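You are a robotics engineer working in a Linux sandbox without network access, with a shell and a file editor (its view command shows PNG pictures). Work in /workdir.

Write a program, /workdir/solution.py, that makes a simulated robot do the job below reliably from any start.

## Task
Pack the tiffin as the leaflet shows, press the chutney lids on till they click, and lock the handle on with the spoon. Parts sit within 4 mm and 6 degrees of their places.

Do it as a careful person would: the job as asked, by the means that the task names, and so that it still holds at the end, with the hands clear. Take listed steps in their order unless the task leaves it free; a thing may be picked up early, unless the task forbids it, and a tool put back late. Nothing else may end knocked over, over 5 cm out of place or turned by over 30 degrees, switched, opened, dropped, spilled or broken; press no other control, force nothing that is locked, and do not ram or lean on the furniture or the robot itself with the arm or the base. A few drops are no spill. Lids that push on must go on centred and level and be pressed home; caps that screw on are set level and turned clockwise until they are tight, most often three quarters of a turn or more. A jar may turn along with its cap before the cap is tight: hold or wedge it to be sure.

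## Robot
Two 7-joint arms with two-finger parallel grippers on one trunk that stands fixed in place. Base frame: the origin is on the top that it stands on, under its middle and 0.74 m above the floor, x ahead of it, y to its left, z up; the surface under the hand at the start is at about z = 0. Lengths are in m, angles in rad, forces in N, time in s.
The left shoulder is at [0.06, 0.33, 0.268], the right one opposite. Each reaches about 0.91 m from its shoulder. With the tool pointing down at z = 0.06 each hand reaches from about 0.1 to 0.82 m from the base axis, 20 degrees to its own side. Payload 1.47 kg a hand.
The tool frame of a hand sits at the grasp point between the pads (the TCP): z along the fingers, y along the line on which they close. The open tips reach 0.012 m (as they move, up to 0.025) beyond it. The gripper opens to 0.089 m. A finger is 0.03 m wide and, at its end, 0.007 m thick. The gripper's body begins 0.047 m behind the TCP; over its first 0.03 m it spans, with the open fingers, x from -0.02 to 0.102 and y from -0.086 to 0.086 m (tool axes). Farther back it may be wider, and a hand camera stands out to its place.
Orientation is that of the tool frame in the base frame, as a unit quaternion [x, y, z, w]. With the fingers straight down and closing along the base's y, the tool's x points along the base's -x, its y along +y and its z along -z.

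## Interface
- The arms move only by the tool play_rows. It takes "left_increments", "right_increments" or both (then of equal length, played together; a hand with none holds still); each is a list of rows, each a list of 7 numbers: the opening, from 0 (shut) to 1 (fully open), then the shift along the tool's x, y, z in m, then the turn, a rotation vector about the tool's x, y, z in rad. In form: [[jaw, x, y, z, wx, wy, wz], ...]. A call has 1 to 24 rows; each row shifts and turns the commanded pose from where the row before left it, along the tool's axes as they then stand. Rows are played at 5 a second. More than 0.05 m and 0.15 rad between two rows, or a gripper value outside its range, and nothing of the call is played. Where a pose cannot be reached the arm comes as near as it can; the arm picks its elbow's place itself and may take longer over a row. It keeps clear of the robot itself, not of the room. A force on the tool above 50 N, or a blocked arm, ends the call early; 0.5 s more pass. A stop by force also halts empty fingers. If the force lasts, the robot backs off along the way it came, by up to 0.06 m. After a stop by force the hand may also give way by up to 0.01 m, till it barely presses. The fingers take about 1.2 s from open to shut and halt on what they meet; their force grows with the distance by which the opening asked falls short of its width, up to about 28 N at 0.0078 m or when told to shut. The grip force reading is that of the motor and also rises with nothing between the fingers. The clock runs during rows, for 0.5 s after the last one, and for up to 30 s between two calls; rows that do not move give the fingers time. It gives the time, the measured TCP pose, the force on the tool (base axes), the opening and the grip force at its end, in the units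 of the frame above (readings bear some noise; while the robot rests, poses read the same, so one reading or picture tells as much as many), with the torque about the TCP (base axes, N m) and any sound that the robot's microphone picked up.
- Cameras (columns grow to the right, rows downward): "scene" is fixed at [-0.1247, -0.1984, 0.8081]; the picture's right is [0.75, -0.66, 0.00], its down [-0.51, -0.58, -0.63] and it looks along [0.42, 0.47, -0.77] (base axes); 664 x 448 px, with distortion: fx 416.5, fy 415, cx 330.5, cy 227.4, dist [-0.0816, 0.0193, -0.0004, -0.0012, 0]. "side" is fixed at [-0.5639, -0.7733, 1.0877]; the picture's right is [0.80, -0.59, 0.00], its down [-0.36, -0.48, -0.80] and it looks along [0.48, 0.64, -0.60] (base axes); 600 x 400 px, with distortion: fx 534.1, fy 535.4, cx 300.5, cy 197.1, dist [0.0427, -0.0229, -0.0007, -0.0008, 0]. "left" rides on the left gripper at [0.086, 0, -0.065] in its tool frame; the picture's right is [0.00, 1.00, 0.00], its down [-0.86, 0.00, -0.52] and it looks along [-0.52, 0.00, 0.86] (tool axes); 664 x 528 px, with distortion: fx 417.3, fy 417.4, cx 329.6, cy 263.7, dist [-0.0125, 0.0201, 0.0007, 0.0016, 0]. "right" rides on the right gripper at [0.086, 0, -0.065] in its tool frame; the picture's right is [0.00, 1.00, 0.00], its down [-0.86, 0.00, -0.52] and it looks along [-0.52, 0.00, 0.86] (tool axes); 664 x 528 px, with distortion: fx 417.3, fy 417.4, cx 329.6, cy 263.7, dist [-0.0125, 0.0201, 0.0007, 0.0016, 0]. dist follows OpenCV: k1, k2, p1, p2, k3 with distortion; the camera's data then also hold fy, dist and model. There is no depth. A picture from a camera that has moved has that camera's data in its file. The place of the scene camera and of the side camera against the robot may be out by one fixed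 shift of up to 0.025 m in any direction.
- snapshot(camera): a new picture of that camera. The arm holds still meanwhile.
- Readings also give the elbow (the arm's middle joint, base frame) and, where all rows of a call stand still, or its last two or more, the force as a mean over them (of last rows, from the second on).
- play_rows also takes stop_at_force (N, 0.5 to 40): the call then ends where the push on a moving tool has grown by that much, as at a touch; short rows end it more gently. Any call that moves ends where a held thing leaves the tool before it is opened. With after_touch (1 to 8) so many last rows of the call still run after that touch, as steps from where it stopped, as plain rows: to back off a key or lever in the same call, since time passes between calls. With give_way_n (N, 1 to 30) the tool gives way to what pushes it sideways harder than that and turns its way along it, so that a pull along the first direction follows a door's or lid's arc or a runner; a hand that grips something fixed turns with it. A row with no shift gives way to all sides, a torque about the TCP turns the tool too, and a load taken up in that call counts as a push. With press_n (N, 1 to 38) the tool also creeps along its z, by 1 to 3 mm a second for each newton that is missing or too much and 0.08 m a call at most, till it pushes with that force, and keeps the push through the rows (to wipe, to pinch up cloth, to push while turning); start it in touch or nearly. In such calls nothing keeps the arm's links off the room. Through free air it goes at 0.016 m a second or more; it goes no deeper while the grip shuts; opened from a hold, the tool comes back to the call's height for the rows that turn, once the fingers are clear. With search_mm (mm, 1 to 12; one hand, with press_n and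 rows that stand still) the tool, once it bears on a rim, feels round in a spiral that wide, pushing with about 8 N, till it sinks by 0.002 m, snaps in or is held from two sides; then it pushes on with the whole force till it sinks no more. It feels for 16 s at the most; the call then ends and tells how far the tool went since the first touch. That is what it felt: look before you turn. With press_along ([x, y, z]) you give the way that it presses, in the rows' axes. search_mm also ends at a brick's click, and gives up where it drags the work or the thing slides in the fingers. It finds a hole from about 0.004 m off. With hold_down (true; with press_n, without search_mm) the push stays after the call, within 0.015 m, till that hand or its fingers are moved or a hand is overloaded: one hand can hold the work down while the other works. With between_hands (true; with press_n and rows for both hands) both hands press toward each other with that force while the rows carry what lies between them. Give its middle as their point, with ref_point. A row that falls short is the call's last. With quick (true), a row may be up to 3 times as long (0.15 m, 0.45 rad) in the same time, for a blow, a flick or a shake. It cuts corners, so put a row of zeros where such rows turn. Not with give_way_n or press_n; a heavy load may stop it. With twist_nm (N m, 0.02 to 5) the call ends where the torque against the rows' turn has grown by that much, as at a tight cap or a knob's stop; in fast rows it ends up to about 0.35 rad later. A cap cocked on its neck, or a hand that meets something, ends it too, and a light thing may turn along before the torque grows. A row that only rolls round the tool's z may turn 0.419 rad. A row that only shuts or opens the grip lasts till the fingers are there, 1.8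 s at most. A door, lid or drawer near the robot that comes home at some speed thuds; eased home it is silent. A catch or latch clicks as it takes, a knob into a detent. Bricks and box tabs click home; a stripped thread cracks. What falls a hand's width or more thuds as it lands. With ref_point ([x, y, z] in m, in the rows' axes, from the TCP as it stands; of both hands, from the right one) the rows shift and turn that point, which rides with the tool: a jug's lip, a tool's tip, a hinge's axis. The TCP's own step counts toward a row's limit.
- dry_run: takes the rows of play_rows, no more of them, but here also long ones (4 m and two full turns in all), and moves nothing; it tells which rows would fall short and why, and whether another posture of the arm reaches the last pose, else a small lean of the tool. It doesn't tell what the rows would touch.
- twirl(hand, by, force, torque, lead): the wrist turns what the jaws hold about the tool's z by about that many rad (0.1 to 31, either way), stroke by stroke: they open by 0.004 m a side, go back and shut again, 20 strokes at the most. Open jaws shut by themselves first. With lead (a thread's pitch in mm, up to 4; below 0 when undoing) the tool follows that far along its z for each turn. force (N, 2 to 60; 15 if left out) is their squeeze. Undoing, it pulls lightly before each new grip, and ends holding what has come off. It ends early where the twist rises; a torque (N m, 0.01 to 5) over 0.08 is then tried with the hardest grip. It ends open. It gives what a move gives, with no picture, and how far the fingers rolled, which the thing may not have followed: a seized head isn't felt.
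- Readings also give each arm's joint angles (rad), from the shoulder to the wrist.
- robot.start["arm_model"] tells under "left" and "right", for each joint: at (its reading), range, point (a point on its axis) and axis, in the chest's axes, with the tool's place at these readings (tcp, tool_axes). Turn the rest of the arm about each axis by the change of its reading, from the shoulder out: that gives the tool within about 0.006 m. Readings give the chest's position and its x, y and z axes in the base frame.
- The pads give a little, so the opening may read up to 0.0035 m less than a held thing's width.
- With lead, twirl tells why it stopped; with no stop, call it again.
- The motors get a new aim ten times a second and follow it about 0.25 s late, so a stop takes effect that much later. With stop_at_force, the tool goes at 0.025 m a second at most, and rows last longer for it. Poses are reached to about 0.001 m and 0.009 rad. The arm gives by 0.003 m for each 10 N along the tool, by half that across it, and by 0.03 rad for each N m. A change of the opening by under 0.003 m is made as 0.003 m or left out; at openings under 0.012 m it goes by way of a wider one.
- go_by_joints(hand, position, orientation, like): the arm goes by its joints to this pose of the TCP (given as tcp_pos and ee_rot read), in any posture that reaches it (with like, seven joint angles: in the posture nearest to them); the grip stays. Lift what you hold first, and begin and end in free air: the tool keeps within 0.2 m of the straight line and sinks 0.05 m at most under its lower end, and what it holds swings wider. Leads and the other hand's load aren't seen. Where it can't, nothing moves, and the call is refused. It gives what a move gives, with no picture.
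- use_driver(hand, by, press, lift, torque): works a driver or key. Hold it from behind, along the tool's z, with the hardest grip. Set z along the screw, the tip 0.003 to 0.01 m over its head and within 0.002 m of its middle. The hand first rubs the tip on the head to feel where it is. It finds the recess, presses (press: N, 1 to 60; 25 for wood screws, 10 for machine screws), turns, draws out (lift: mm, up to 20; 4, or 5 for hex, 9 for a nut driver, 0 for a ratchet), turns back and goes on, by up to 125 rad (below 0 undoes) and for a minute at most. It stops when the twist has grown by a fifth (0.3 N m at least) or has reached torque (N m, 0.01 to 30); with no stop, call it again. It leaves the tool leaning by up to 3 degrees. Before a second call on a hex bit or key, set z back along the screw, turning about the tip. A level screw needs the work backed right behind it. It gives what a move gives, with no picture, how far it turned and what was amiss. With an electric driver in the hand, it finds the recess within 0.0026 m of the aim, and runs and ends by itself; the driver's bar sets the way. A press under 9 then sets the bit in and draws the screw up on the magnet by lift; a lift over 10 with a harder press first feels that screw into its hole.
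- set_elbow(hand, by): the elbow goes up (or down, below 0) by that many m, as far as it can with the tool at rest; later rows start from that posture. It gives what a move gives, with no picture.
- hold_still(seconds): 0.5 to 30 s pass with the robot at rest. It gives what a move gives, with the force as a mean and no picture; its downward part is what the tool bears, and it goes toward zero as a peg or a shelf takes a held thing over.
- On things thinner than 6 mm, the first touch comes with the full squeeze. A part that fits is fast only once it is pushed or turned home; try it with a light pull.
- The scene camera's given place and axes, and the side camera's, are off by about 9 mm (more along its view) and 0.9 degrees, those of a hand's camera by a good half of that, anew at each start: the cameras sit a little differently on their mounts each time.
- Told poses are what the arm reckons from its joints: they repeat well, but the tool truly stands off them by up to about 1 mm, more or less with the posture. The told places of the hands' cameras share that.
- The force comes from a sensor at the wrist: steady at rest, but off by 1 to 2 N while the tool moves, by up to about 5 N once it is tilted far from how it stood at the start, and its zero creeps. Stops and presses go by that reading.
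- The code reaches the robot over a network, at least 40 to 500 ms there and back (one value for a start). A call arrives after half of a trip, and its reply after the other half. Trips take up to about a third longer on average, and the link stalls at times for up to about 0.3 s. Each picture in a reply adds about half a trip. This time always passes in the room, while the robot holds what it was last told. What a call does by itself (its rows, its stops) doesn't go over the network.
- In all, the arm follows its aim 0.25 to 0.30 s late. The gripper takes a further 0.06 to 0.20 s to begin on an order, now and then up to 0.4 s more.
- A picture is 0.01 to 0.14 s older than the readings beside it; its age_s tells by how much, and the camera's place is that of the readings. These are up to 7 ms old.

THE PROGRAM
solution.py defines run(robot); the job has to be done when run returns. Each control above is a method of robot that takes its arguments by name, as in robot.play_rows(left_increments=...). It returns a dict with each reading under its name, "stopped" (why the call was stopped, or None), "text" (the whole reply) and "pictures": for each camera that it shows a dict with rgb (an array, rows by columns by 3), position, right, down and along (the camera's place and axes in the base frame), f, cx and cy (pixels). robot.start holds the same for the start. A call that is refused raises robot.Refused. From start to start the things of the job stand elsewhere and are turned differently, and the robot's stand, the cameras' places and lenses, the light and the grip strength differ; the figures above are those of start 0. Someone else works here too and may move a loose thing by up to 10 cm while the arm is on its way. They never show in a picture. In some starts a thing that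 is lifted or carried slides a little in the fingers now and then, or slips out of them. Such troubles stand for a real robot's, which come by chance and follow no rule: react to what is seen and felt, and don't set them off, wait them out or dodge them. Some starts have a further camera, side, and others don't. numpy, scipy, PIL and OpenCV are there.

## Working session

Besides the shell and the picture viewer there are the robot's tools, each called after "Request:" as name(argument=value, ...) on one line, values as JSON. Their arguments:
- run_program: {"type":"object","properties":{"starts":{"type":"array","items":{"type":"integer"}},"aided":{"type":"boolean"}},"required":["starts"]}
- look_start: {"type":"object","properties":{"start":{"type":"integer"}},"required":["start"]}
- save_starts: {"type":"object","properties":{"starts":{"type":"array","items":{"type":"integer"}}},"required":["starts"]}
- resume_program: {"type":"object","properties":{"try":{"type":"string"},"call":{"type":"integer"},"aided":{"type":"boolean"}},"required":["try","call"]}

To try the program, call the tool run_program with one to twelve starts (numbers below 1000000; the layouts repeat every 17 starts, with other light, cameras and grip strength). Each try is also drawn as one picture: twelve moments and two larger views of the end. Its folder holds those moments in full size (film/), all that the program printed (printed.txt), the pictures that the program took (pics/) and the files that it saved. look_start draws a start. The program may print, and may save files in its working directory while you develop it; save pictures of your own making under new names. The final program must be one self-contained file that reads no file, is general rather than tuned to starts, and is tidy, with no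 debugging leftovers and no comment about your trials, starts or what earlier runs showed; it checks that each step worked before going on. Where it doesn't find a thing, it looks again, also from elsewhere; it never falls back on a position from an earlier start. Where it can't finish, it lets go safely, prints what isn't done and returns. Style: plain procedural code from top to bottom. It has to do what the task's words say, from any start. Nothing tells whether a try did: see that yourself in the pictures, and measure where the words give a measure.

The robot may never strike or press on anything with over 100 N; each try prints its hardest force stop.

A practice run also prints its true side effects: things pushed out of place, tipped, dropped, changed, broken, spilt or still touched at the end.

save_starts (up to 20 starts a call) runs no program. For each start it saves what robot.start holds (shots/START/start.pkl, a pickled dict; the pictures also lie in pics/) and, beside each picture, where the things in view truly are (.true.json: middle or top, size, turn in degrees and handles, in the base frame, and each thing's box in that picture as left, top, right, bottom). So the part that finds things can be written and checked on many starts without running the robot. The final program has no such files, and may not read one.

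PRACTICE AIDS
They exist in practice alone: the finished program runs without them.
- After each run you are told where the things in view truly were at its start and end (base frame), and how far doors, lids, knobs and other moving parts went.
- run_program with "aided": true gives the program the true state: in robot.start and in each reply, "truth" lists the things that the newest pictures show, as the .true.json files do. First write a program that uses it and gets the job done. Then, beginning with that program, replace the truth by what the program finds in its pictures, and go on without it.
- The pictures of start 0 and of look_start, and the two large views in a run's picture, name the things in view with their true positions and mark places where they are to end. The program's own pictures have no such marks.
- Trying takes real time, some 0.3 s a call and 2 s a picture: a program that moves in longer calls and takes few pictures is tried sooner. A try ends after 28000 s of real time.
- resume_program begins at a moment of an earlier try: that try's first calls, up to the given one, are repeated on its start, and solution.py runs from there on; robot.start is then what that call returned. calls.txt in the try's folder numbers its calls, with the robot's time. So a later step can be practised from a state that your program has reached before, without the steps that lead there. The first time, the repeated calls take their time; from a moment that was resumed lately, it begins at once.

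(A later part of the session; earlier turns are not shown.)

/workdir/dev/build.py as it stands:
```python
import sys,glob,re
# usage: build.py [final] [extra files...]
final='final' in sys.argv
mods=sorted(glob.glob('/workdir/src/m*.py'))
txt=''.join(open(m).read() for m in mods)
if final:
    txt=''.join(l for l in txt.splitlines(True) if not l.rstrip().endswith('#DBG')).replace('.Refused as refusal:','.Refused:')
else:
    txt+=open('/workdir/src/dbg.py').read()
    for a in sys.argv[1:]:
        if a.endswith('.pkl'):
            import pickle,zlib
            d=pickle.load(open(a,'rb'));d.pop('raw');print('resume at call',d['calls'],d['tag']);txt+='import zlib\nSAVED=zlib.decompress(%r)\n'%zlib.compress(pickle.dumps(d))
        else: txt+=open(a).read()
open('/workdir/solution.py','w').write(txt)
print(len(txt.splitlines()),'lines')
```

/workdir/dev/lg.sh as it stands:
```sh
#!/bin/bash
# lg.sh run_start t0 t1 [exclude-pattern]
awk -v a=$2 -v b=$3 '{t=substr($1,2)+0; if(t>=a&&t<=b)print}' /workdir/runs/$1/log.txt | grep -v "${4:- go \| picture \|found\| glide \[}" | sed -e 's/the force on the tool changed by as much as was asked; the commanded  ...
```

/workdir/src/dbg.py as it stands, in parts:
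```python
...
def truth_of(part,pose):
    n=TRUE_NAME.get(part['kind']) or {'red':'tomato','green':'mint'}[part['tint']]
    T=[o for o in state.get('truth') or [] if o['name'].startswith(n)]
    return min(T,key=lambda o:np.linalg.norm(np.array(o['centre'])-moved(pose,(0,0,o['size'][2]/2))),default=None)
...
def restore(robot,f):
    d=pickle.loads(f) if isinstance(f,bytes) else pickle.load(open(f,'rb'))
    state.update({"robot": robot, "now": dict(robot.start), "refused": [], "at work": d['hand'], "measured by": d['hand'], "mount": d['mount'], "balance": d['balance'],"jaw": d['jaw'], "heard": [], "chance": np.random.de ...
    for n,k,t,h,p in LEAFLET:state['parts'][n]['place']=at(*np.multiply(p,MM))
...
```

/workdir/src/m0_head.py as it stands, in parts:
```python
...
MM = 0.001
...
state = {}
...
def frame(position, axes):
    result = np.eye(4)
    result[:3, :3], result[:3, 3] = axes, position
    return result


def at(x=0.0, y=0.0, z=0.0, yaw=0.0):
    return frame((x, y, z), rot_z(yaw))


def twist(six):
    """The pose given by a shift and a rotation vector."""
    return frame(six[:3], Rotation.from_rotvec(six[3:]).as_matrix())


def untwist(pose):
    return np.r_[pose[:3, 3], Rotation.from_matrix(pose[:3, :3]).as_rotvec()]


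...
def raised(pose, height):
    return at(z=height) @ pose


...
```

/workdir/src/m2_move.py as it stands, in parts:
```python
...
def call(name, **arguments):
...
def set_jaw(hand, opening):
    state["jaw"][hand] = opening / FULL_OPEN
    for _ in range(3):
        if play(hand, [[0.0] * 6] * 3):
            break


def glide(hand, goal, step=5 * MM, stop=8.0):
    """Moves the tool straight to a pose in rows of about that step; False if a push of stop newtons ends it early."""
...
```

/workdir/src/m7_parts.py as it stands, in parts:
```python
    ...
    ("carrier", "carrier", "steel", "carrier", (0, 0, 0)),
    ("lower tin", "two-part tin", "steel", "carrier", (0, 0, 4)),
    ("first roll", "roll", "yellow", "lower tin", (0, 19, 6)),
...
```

```bash
cd /workdir && sed -n '/plan red lid/,/plan upper/p' runs/023_start20/log.txt | grep -E "lid|pot|touch|press|heard|grip" | grep -v picture | sed -E 's/ +/ /g; s/y0.0 //' | cut -c1-140 | head -50; echo; dev/lg.sh 023_start18 760 796 " go \| picture \|route\|said" | cut -c1-150; dev/lg.sh 023_start18 500 520 " go \| picture \|route\|said" | cut -c1-150;  echo; dev/lg.sh 023_start19 528 550 " go \| picture \|route\|said" | cut -c1-150; dev/lg.sh 023_start19 1025 1050 " go \| picture \|route\|said" | cut -c1-150; grep "track carrier.*inspect" runs/023_start19/log.txt | sed -E 's/.*true//' | head -14 | tr '\n' ' '
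```

```text
[764.8] plan red lid 1.6 right [-0.0797 0.2118 -0. 1.8088 -0. 1.121 -2.6977] [ 0.9108 -0.1282 -0. 2.2133 -0. 1.0565 -2.2878] False
[784.7] track red pot 0.82 moved [-0.1 -0. 0. 0. 0. 0. ] true [-0.2 0. -0.3] t0/0 inspect
[784.7] track green pot 0.71 moved [-0.2 0.2 0. -0. -0. 0. ] true [-0.2 0.7 -0.3] t0/0 inspect
[784.7] plan red lid 1.3 right [-0.0797 0.2118 -0. 1.8088 -0. 1.121 -2.6977] [ 0.9099 -0.134 -0. 2.2193 -0. 1.0563 -2.2887] False
[800.8] glide [ 589.4 -372.3 82.9] [-0.6 0.6 0.8 1. 3.9 -1.6] [ 0. 0.3 -0.4] 0.058
[802.0] track red lid 0.82 moved [ 0.7 -0.2 0. -0. -0. 0. ] true None pick red lid
[804.2] glide [ 589.9 -372.8 61.9] [-0.2 0.7 0.2 1. 3.9 -3.6] [-0.2 0.5 0. ] 0.058
[807.8] glide [ 589.9 -372.8 26.9] [-0.3 0.4 0.6 1. 3.9 -3.6] [0. 0.6 0. ] 0.058
[812.9] grip 0.038 0.0455 19.7 [-0.2 0.6 0.3]
[822.3] glide [ 589.9 -372.8 217.5] [-0.5 0.4 0.3 1. 3.9 -3.6] [-0.1 0.5 -0.5] 0.0455
[825.6] glide [321. 5.7 214.5] [-0.5 0.1 -0.1 4. 0.1 3.1] [-0.2 0.3 -0.3] 0.0455
[826.8] hold red lid 0.88 off grip [ 0.5 0.1 1.3 -1. -5.1 0. ] true None 0.0455
[826.8] track red pot 0.82 moved [-0.1 0.6 0. -0. 0. 0. ] true [-0. -0.6 -0.3] t0/0 hold red lid
[828.4] glide [321.2 5.7 215.7] [-0.3 0.2 -0. 0.7 2.9 3.1] [-0.3 0.1 -0.1] 0.0455
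[832.0] glide [321.2 5.7 147.5] [-0.4 0.1 -0.7 0.7 2.9 3.1] [ 0. 0.4 -0.4] 0.0455
[833.2] hold red lid 0.81 off grip [-0.4 -0.3 2.1 -2.4 1.9 0. ] true None 0.0455
[833.2] track red pot 0.83 moved [ 0.1 -0.1 0. -0. 0. 0. ] true [-0.1 -0.5 -0.3] t0/0 hold red lid
[834.8] glide [321.8 6.1 149.2] [-0.4 0.2 -0.7 -3.5 -2.3 3.1] [-0.3 0.1 -0.4] 0.0455
[839.2] glide [321.8 6.1 103.7] [-0.9 0.1 -2.2 -3.6 -0.3 3.1] [-0.7 0. 1.8] 0.0455
[841.7] glide stop [0.9 0.2 5.8] [-0.3 0.6 1.1]
[841.7] lowered red lid 0 2.3 [-0.3 0.6 1.1]
[848.7] glide [321.8 6.1 217.5] [ 0.4 -0.2 0.4 -3.5 -2.3 3.1] [ 0.2 0.4 -0.6] 0.0497
[868.5] glide [324.5 6. 115.6] [-0. -0.7 -0.4 -0.2 2.8 3.3] [ 0. 0.3 -0.3] 0.0
[872.1] glide stop [ 0.9 -0.1 4. ] [-0.4 0.4 0.6]
[872.1] touch [ 0.9 -0.1 1. ] 3.141592653589793
[872.1] press [0. 0. 0.] [0. 0. 0.] [-0. -0. 0.]
[873.1] press [ 0.5 -0.8 2.7] [-0.1 0.5 -0.2] [ 0.1 -0.1 0.2]
[874.1] press [-0.7 -0.8 6.4] [ 0.3 0.5 -0.5] [ 0.2 -0.1 0. ]
[875.1] press [-0.2 0. 9.4] [ 0.5 0.6 -0.8] [ 0.4 -0.4 0. ]
[876.1] said play_rows heard: snap
[876.1] press [-0.5 0.6 11.2] [ 0.4 0. -1.8] [ 0.5 -0.6 -0.2]
[883.6] glide [324.5 6. 219. ] [ 0.4 -0.9 0.6 -0. 0. 3.3] [-0.1 0.3 -0.5] 0.0
[895.0] track green pot 0.73 moved [ 0.1 -0. 0. -0. -0. 0. ] true [-0.2 0.7 -0.4] t0/0 inspect
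[895.0] track red lid 0.85 moved [ 1.4 -0.8 0.2 0. 0. -0. ] true None inspect
[895.0] ! red lid r seen [0. 0. 0.] true None
[895.0] plan green lid 2.4 right [-0.5949 0.3025 0.7665 1.7903 -0. 1.1537 1.4598] [ 0.5684 -0.3737 0.4948 2.4372 -0. 0.9198 -2.1557] False
[916.1] glide [ 581.2 -241.6 84.7] [-0.3 0. -1.1 -0.8 -2.2 -0.6] [-0.1 0.6 0. ] 0.0576
[917.4] track green lid 0.79 moved [-0.4 0.2 0. -0. -0. 0. ] true [ 0.7 -0.6 -0.8] t0/0 pick green lid
[919.4] glide [ 581.1 -242. 63.7] [ 0.1 -0.2 -1.4 -0.8 -2.2 -0.6] [-0.2 0.6 0. ] 0.0576
[922.8] glide [ 581.1 -242. 28.7] [ 0.8 -0.3 -1.4 -0.8 -2.2 -0.6] [-0.3 0.1 -0.1] 0.0576
[927.7] grip 0.038 0.0448 20.4 [-0.2 -0.2 0.2]
[936.9] glide [ 581.1 -242. 218.9] [-0.4 -0. 0.6 2. -1.8 -0.9] [ 0. 0.5 -0.4] 0.0448
[944.0] glide [268.2 2.9 215.9] [-0.3 0.3 -0.3 -3.9 0.8 0.2] [-0.1 0.1 0.1] 0.0448
[945.2] hold green lid 0.82 off grip [ 0.9 0.5 -0.9 3.1 7.9 0.7] true [ 0.8 0.7 -1.1] t0/0 0.0448
[945.2] track green pot 0.8 moved [-0.2 0.2 -0. 0. -0. -0. ] true [ 0. 0.5 -0.4] t0/0 hold green lid
[946.7] glide [267.3 2.7 219.3] [ 0.3 0.3 -0.3 -4.9 0.9 0. ] [-0.4 0.2 -0.2] 0.0448
[950.2] glide [267.3 2.7 151.2] [ 0.2 -0. -0.6 -2.9 0.9 -0.2] [-0.3 0.4 -0.3] 0.0448
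[951.4] hold green lid 0.82 off grip [ 0.6 0.2 -0.6 5.3 4.1 1.1] true [ 0.8 0.3 -0.7] t0/0 0.0448
[951.4] track green pot 0.72 moved [-0. 0.2 0. 0. -0. 0. ] true [ 0.1 0.3 -0.4] t0/0 hold green lid
[952.9] glide [267.9 3.1 153.4] [-0.5 0.3 -0.3 0.6 1.3 -0.9] [-0.2 0.5 -0.2] 0.0448

[762.5] glide [648.2 -8.9 26.6] [ 0.2 0.2 0.6 -4. 0.5 -1.2] [0.3 0.2 0.1] 0.0584
[766.8] grip 0.038 0.0448 27.3 [0.5 0. 0.4]
[775.7] glide [648.2 -8.9 217.5] [-0.6 -0.2 0.9 -4. 0.5 -1.2] [ 0.1 0.3 -0.1] 0.0448
[779.6] glide [273.2 310.5 214.5] [-0.3 -0.5 -0.6 -0.2 2. 2.7] [0.4 0. 0.1] 0.0448
[780.7] hold red lid 0.86 off grip [-0.8 -0.8 1.1 -1.2 -1.6 0. ] true None 0.0448
[780.7] track red pot 0.84 moved [ 0.1 0.2 0. -0. 0. -0. ] true [-0.3 -1.4 -0.4] y0.0 t0/0 hold red lid
[781.7] glide [274.1 311.4 215.9] [ 0.1 0.2 -0.2 -1. 0.2 2.7] [ 0.4 0.4 -0.1] 0.0448
[785.1] glide [274.1 311.4 147.8] [-0.2 0. -0.7 -1. 0.2 2.7] [ 0.4 0.1 -0.1] 0.0448
[786.2] hold red lid 0.86 off grip [-1.1 -0.4 1.4 -2.8 2.1 0. ] true None 0.0448
[786.2] track red pot 0.81 moved [-0.2 0. 0. -0. -0. -0. ] true [-0.1 -1.4 -0.4] y0.0 t0/0 hold red lid
[787.2] glide [274.4 311.1 150. ] [ 0.1 0.1 -0.6 2.6 4.1 2.7] [ 0.2 0. -0.1] 0.0448
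[791.8] glide stop [ 0.4 -0. 2.9] [ 0.6 0.4 -0.1]
[791.8] lowered red lid 0 6.9 [ 0.6 0.4 -0.1]
[792.7] glide [274.4 311.1 110.4] [-0.3 0.1 -0.3 0.7 3.9 2.7] [ 0.3 0.2 -0.2] 0.0448
[793.5] glide [274.6 310.2 112.4] [-0.1 0.1 -0.7 0.7 3.9 4.7] [ 0.4 0.3 -0.1] 0.0448
[794.9] glide stop [0.7 0.2 3.2] [0.2 0.1 0.4]
[794.9] lowered red lid 1 7.2 [0.2 0.1 0.4]
[795.8] glide [274.6 310.2 110.7] [0.1 0.1 0.1 0.7 3.9 2.7] [ 0.1 0.3 -0.3] 0.0448
[500.8] hold middle tin 0.79 off grip [ 1.7 0.8 -1. 8.5 6.1 10.7] true [-1.5 -0.2 1. ] y-0.3 t0/1 0.0043
[500.8] track carrier 0.66 moved [ 0.1 0.4 -0. -0. 0. -9.6] true [-0.9 -1. -0.2] y-0.1 t0/0 hold middle tin
[501.8] glide [305. 314. 243.5] [-0.3 0.1 -0.6 -0.2 2.8 -1.1] [ 0.4 0.2 -1. ] 0.0043
[514.7] glide [305. 314. 105.7] [ 0.1 -0.2 -0.1 2.6 3. -1.1] [ 0. 0.4 -0.9] 0.0043
[516.1] glide stop [-0.2 -0.1 7.2] [-0.4 -0.1 -0.1]
[516.1] lowered middle tin 0 3.7 [-0.4 -0.1 -0.1]
[516.9] glide [305. 314. 108.4] [ 0.1 -0. -0. -1.7 4.1 -1.1] [ 0.2 0.3 -1. ] 0.0043
[517.7] glide [305.1 313. 110.4] [-0.4 0.6 0. -0.2 2.8 -1.1] [ 0.3 0.6 -0.8] 0.0043
[518.6] glide [305.1 313. 105.7] [-0.1 0. -0. 2.6 3. -1.1] [ 0.1 0.3 -1. ] 0.0043
[519.9] glide stop [0.2 0.1 7.2] [-0.2 0.6 -0.1]
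[519.9] lowered middle tin 1 3.7 [-0.2 0.6 -0.1]

[528.0] glide [281.2 161.2 243.5] [-0.2 -0.1 -0.1 1.5 2.4 1.1] [-0.4 -0.3 -1.2] 0.0043
[538.8] REBASE [ 0.1 -0.1 2.1]
[540.9] glide [281.2 161.2 103.5] [ 0.4 -0.3 -0.1 3.9 0.9 1.1] [-1. -0.2 -1.4] 0.0043
[543.0] glide stop [ 0.2 -0.2 4.4] [-0.6 -0.2 -0.1]
[543.0] lowered middle tin 0 0.9 [-0.6 -0.2 -0.1]
[1025.5] REBASE [ 0.1 -0.6 2.5]
[1028.8] glide [478.9 499.6 244. ] [-0.1 0.2 -0.1 2.3 -1.7 -0.1] [-0.4 0.6 -1. ] 0.0043
[1031.8] glide [279.7 164. 241. ] [-0.1 0.1 -0.3 2. 0.4 0.1] [-1. 0.3 -1. ] 0.0043
[1032.9] hold upper tin 0.89 off grip [-0.8 1.1 -1.3 10.3 -5.5 3.2] true [ 0.9 -0.2 1.3] y0.2 t0/1 0.0043
[1032.9] track carrier 0.6 moved [-0.3 0.2 0. 0. -0. -7.2] true [ 0.4 -0.9 1.9] y0.8 t0/0 hold upper tin
[1033.9] glide [279.7 164. 243.5] [ 0.1 0.2 -0.6 -0.4 2. 0.1] [-0.9 0.4 -1. ] 0.0043
[1042.8] glide [279.7 164. 147.6] [-0.1 0.4 -1.8 3.5 2.8 0.1] [-2. 1.2 2. ] 0.0043
[1044.1] glide stop [-0. -0. 8.4] [-0.6 1.1 -0.9]
[1044.1] lowered upper tin 0 4.9 [-0.6 1.1 -0.9]
[1044.9] glide [279.7 164. 151.5] [ 0.2 0.3 -1.2 -0.4 2. 0.1] [-0.6 0.7 -0.9] 0.0043
[1045.7] glide [280.6 164.5 153.5] [-0.3 0.1 -0.7 2. 0.4 0.1] [-1.4 0.2 -0.9] 0.0043
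[1046.8] glide [280.6 164.5 147.6] [-0.4 0.1 -1.9 3.5 2.8 0.1] [-1.8 0.8 1.7] 0.0043
[1049.1] glide stop [-0. -0.4 5.1] [-0.8 0.9 0.4]
[1049.1] lowered upper tin 1 1.6 [-0.8 0.9 0.4]
 [-0.4 -0.6  1.7] y0.1 t0/0 inspect  [-0.4 -0.5  2.1] y0.3 t0/0 inspect  [0.3 0.7 1.1] y0.0 t0/0 inspect  [0.2 0.8 1.1] y0.1 t0/0 inspect  [0.2 0.7 1. ] y0.2 t0/0 inspect  [-0.3 -0.6  2. ] y0.2 t0/0 inspect  [-1.5  0.3  1.4] y0.3 t0/0 inspect  [-0.1  1.   1. ] y0.4 t0/0 inspect  [-0.1  0.9  1.1] y0.3 t0/0 inspect  [0.1 1.2 1. ] y0.4 t0/0 inspect  [-0.2  1.   0.9] y0.4 t0/0 inspect  [0.6 0.4 0.9] y0.3 t0/0 inspect  [ 0.1 -0.7  1.9] y0.4 t0/0 inspect  [-0.7 -0.5  2.1] y0.4 t0/0 inspect 
```

```bash
cd /workdir && grep -h "lowered" runs/0{18,19,23}_start*/log.txt | sed -E 's/(first|second|third|fourth|red|green|middle|upper) //; s/lower tin/tin0/' | awk '$4==0{a[$3]=a[$3]" "$5} END{for(k in a)print k,a[k]}'; dev/lg.sh 023_start20 953 1020 " go \| picture \|route\|said" | cut -c1-150
cat > dev/x.py <<'E'
def run(robot):
    restore(robot,SAVED);hand=state['at work']
    for q in state['parts'].values(): q['pose']=twist(untwist(q['pose']))
    R=state['aim'][hand][:3,:3];L=[state['parts'][n+' laddu'] for n in ('first','second','third','fourth')]
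    def show(tag):print(tag,[(tuple(int(v*1000) for v in o['centre'][:2]),o['tilt']) for o in [truth_of(q,q['pose']) for q in L]])
    for part,way in zip(L,'nndp'):
        c=np.array(truth_of(part,part['pose'])['centre']);c[2]=0.004
        low=frame(c+(0,0,39*MM),R)@at(8*MM)
        set_jaw(hand,0.046);glide(hand,raised(low,0.04));glide(hand,low)
        if way=='n':
            set_jaw(hand,0.036);glide(hand,low@at(y=6*MM),2.5*MM,4);show('nudged')
        else:
            for a in (36,32.8,29.6):set_jaw(hand,a*MM)
            show('gripped')
            glide(hand,raised(low,(5 if way=='d' else -4)*MM),0.6*MM,2.5);show(way)
        set_jaw(hand,0.046);show('open');glide(hand,raised(low,0.056));show('up')
        for _ in range(3):call('hold_still',seconds=1);show('wait')
E
python3 dev/build.py runs/019_start17/p074.pkl dev/x.py
```

```text
roll  1.4 0.2 -1.0 1.5 0.9 -0.2 0.7 1.0 0.1 0.5 0.2 0.9 -0.9 1.2 0.1 -4.5 -4.6 -4.5 -4.8 -4.2 -4.4 -2.6 -4.9 -3.9 -4.9 -4.8 -4.6 -3.9 1.5 1.6 3.0 1.4 1.1 1.8 16.6 -2.9 -1.8 -3.6 -2.7 0.0 -0.4 -4.3 -4.2 -3.9 -4.0 -3.6 -3.7 -4.0 -2.8 -2.2 -3.9 -3.6 2.2 0.2 0.8 -0.8 1.0 0.0 0.1 -0.6 -1.1 0.8 1.2 0.7 1.9 0.7 -3.8
laddu  0.7 -0.7 1.5 -0.7 -1.1 -1.0 -1.0 -0.8 -0.9 -0.7 -1.2 0.7 2.5 0.4 1.5 0.2 0.7 1.9 1.3 3.1 -1.9 0.2 -0.3 -0.1 1.0 -0.5 -0.6 -0.3 -0.1 0.3 0.5 0.4 0.5 0.6 0.6 0.3 1.3 0.9 0.6 0.9 0.6 1.2 0.7 0.5 0.8 0.6 0.6
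tin  0.4 122.0 0.1 0.8 0.1 -0.4 -0.2 5.0 -0.0 4.8 4.4 -0.7 -0.1 5.2 0.5 5.5 4.2 3.7 124.0 -0.3 0.9 4.9 -0.1 -0.1 122.0 99.3 4.2
lid  1.6 1.0 1.7 2.2 1.7 2.3 1.7 1.5 2.1 6.0 2.9 2.1 2.4 0.7 2.2 6.9 8.2 4.2 2.6 2.4 2.0 2.5 2.3 7.1 6.8
pot  -1.0 -1.6 -0.3 0.1 -0.8 -0.4 -0.4 -0.8 -0.9 -0.7 0.5 0.7 -1.0 -0.5 -0.7 -0.5 -0.2 -0.8 -0.3 0.0 -0.7 0.6
0  [0.2
[957.5] glide stop [1. 0.5 3.1] [ 0. 0.3 -0.3]
[957.5] lowered green lid 0 7.1 [ 0. 0.3 -0.3]
[958.5] glide [267.9 3.1 114. ] [-0.6 0.4 0.2 0.7 -0.7 -0.9] [-0.2 0.4 -0.3] 0.0448
[959.6] glide [268. 2.1 116. ] [-0.3 0.5 0.5 2.6 1.3 -1.1] [-0.2 0.5 -0.2] 0.0448
[961.3] glide stop [0.4 0.9 1.8] [-0.4 0.1 -0.4]
[961.3] lowered green lid 1 5.8 [-0.4 0.1 -0.4]
[962.4] glide [268. 2.1 112.7] [-0.2 0.4 -0.3 0.7 -0.7 -0.9] [-0.5 0.2 -0.5] 0.0448
[963.4] glide [267.8 4.1 114.7] [-1.3 0.5 -0.4 0.6 1.3 -0.9] [-0.1 0.2 -0.4] 0.0448
[964.9] glide stop [ 1.5 -0.1 2.7] [-0.1 0.4 -0.2]
[964.9] lowered green lid -1 6.7 [-0.1 0.4 -0.2]
[965.9] glide [267.8 4.1 113.6] [-0.4 0.2 -0. 0.7 -0.7 -0.9] [-0.3 0.6 -0.4] 0.0448
[967.0] glide [268. 1.1 115.6] [-0.3 -0.4 0.5 2.6 1.3 -1.1] [-0.3 0.3 -0.4] 0.0448
[968.6] glide stop [0.5 0.2 1.6] [-0.5 0.6 0.6]
[968.6] lowered green lid 2 5.6 [-0.5 0.6 0.6]
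[969.7] glide [268. 1.1 112.5] [-0.4 -0.1 0.2 0.6 1.3 -0.9] [-0.2 0.5 -0.2] 0.0448
[970.7] glide [267.8 5.1 114.5] [-0.4 -0.2 -0. 0.5 -0.7 -2.8] [-0.2 0.7 -0.4] 0.0448
[972.0] glide stop [ 0.9 -0.2 5.5] [-0.2 0.3 -0.2]
[972.0] lowered green lid -2 9.5 [-0.2 0.3 -0.2]
[973.1] glide [267.8 5.1 116.4] [-0.9 -0.3 0.2 2.4 1.3 -3.1] [ 0.1 0.5 -0.4] 0.0448
[974.2] glide [268.1 0.1 118.4] [-0.7 0.1 0.2 0.7 -0.7 -0.9] [-0.3 0.7 -0.5] 0.0448
[976.0] glide stop [0.4 0.7 2.2] [ 0. 0.4 -0.2]
[976.0] lowered green lid 3 6.2 [ 0. 0.4 -0.2]
[977.1] glide [268.1 0.1 113.1] [-0.4 -0.1 -0.2 0.7 -0.7 -0.9] [-0.3 0.6 -0.2] 0.0448
[978.3] glide [267.7 6.1 115.1] [-0.3 -0.4 -0.1 0.4 1.3 -2.8] [-0.1 0.2 -0.3] 0.0448
[979.8] glide stop [0.7 0.8 4.6] [-0.3 0.1 0.7]
[979.8] lowered green lid -3 8.6 [-0.3 0.1 0.7]
[984.8] glide [267.7 6.1 218.9] [-1. 0.8 -1.1 0.4 1.3 -2.8] [-0.1 0.3 -0.6] 0.0448
[985.8] glide [267.9 3.1 215.9] [-0.6 0.3 -0.4 0.6 1.3 -0.9] [ 0.1 0.2 -0.3] 0.0448
[987.0] hold green lid 0.8 off grip [ 1.6 0.4 -0.5 5.8 11.6 1.2] true [ 0.3 0.7 -0.5] y0.0 t0/0 0.0448
[987.0] track green pot 0.78 moved [2.2 0.7 0. 0. 0. 0. ] true [-0.1 0.4 -0.4] y0.0 t0/0 hold green lid
[988.4] glide [267.6 0.6 218.3] [-1.1 0.7 -0.9 4.2 -1.3 -3.3] [-0.1 0.9 -0.2] 0.0448
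[992.0] glide [267.6 0.6 150.8] [-1.3 0.1 -0.7 -1.5 -1.5 -0.7] [-0.2 0. -0.2] 0.0448
[993.2] hold green lid 0.84 off grip [ 1.8 -0.1 -0.4 7.3 11.3 1.5] true [ 0.2 0.7 -1.4] y0.0 t0/0 0.0448
[993.2] track green pot 0.71 moved [ 0.2 0.3 0. 0. 0. -0. ] true [-0.3 0.1 -0.4] y0.0 t0/0 hold green lid
[994.7] glide [267.6 1. 153.2] [-1.3 0.7 -0.3 -3. -1.8 -0.7] [ 0. 0.3 -0.2] 0.0448
[999.3] glide stop [1.2 0.2 2.8] [-0.3 0.4 -0.1]
[999.3] lowered green lid 0 6.8 [-0.3 0.4 -0.1]
[1000.3] glide [267.6 1. 113.5] [-1. -0.1 0.1 -2.8 -1.8 1.3] [-0.1 0.3 -0.4] 0.0448
[1001.4] glide [267.6 -0. 115.5] [-0.8 -0.4 -0.3 -5. -1.9 -0.5] [ 0. 0.1 -0.6] 0.0448
[1002.8] glide [267.6 -0. 107.7] [-0.9 0.1 -0.2 -5. -1.9 -0.5] [-0.2 0.9 -0.4] 0.0448
[1005.0] glide stop [ 1.1 -0.1 6.5] [-0.2 0.4 0.2]
[1005.0] lowered green lid 1 3.0 [-0.2 0.4 0.2]
[1011.8] glide [267.6 -0. 218.9] [-1. 0.9 -0.5 -5. -3.8 -0.5] [ 0.1 0.2 -0.5] 0.05
resume at call 502 pick first laddu
1750 lines
```

Request:
resume_program(try="019_start17", call=502, aided=true)

```text
start 17: the program ran to its end; ended at 1153 s after 45 calls; force stops 0; side effects: none; picture: runs/024_start17/film.png
truly, at the start (base frame, m): tiffin carrier middle [0.254, 0.364, 0.09], turned -90.0 degrees; two-part tiffin tin middle [0.098, 0.518, 0.025], turned 175.0 degrees; two-part tiffin tin middle [0.176, 0.673, 0.025], turned -169.0 degrees; four-part tiffin tin middle [0.386, 0.739, 0.025], turned 137.0 degrees; shallow tiffin cover middle [0.396, 0.47, 0.009], turned -89.0 degrees; carrying handle middle [0.411, 0.322, 0.025], turned -2.0 degrees; locking spoon middle [0.45, 0.132, 0.019], turned -87.0 degrees; cheela roll middle [0.236, 0.238, 0.015], turned -4.0 degrees; cheela roll middle [0.233, 0.179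, 0.015], turned 1.0 degrees; laddu middle [0.2, 0.121, 0.019], turned 88.0 degrees; laddu middle [0.197, 0.059, 0.019], turned 158.0 degrees; laddu middle [0.262, 0.118, 0.019], turned -132.0 degrees; laddu middle [0.259, 0.056, 0.019], turned -62.0 degrees; mint chutney pot middle [0.125, -0.072, 0.014], turned -137.0 degrees; tomato chutney pot middle [0.381, 0.171, 0.014], turned 24.0 degrees; chutney pot lid middle [0.628, 0.04, 0.005], turned 91.0 degrees
truly, at the end (base frame, m): tiffin carrier middle [0.254, 0.365, 0.09], turned -89.0 degrees; two-part tiffin tin middle [0.254, 0.365, 0.073], turned 91.0 degrees; two-part tiffin tin middle [0.254, 0.365, 0.029], turned 91.0 degrees; four-part tiffin tin middle [0.253, 0.366, 0.117], turned -89.0 degrees; shallow tiffin cover middle [0.396, 0.47, 0.009], turned -89.0 degrees; carrying handle middle [0.411, 0.322, 0.025], turned -2.0 degrees; locking spoon middle [0.45, 0.132, 0.019], turned -87.0 degrees; laddu middle [0.191, 0.116, 0.018], turned 93.0 degrees; laddu middle [0.199, 0.05, 0.018], turned 167.0 degrees; laddu middle [0.265, 0.115, 0.019], turned -132.0 degrees; laddu middle [0.265, 0.064, 0.018], turned -58.0 degrees; melamine tray middle [0.232, 0.151, 0.006], turned -92.0 degrees; spoon rest middle [0.45, 0.132, 0.008], turned -87.0 degrees; catching bowl middle [0.244, -0.166, 0.027], turned 90.0 degrees; grating disc middle [0.414, -0.166, 0.013], turned -90.0 degrees; garam masala middle [0.274, -0.811, 0.009], turned -90.0 degrees
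nudged [((265, 116), 0), ((197, 59), 0), ((200, 121), 0), ((265, 64), 35)]
open [((265, 115), 0), ((197, 59), 0), ((200, 121), 0), ((265, 64), 35)]
up [((265, 115), 0), ((197, 59), 0), ((200, 121), 0), ((265, 64), 35)]
wait [((265, 115), 0), ((197, 59), 0), ((200, 121), 0), ((265, 64), 35)]
wait [((265, 115), 0), ((197, 59), 0), ((200, 121), 0), ((265, 64), 35)]
wait [((265, 115), 0), ((197, 59), 0), ((200, 121), 0), ((265, 64), 35)]
nudged [((265, 115), 0), ((199, 50), 32), ((200, 121), 0), ((265, 64), 35)]
open [((265, 115), 0), ((199, 50), 35), ((200, 121), 0), ((265, 64), 35)]
up [((265, 115), 0), ((199, 50), 35), ((200, 121), 0), ((265, 64), 35)]
wait [((265, 115), 0), ((199, 50), 35), ((200, 121), 0), ((265, 64), 35)]
wait [((265, 115), 0), ((199, 50), 35), ((200, 121), 0), ((265, 64), 35)]
wait [((265, 115), 0), ((199, 50), 35), ((200, 121), 0), ((265, 64), 35)]
gripped [((265, 115), 0), ((199, 50), 35), ((200, 121), 0), ((265, 64), 35)]
d [((265, 115), 0), ((199, 50), 35), ((200, 121), 0), ((265, 64), 35)]
open [((265, 115), 0), ((199, 50), 35), ((191, 116), 35), ((265, 64), 35)]
up [((265, 115), 0), ((199, 50), 35), ((191, 116), 35), ((265, 64), 35)]
wait [((265, 115), 0), ((199, 50), 35), ((191, 116), 35), ((265, 64), 35)]
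wait [((265, 115), 0), ((199, 50), 35), ((191, 116), 35), ((265, 64), 35)]
wait [((265, 115), 0), ((199, 50), 35), ((191, 116), 35), ((265, 64), 35)]
gripped [((265, 115), 0), ((199, 50), 35), ((191, 116), 35), ((265, 64), 34)]
p [((265, 115), 0), ((199, 50), 35), ((191, 116), 35), ((265, 64), 34)]
open [((265, 115), 0), ((199, 50), 35), ((191, 116), 35), ((265, 64), 35)]
up [((265, 115), 0), ((199, 50), 35), ((191, 116), 35), ((265, 64), 35)]
wait [((265, 115), 0), ((199, 50), 35), ((191, 116), 35), ((265, 64), 35)]
wait [((265, 115), 0), ((199, 50), 35), ((191, 116), 35), ((265, 64), 35)]
wait [((265, 115), 0), ((199, 50), 35), ((191, 116), 35), ((265, 64), 35)]
```

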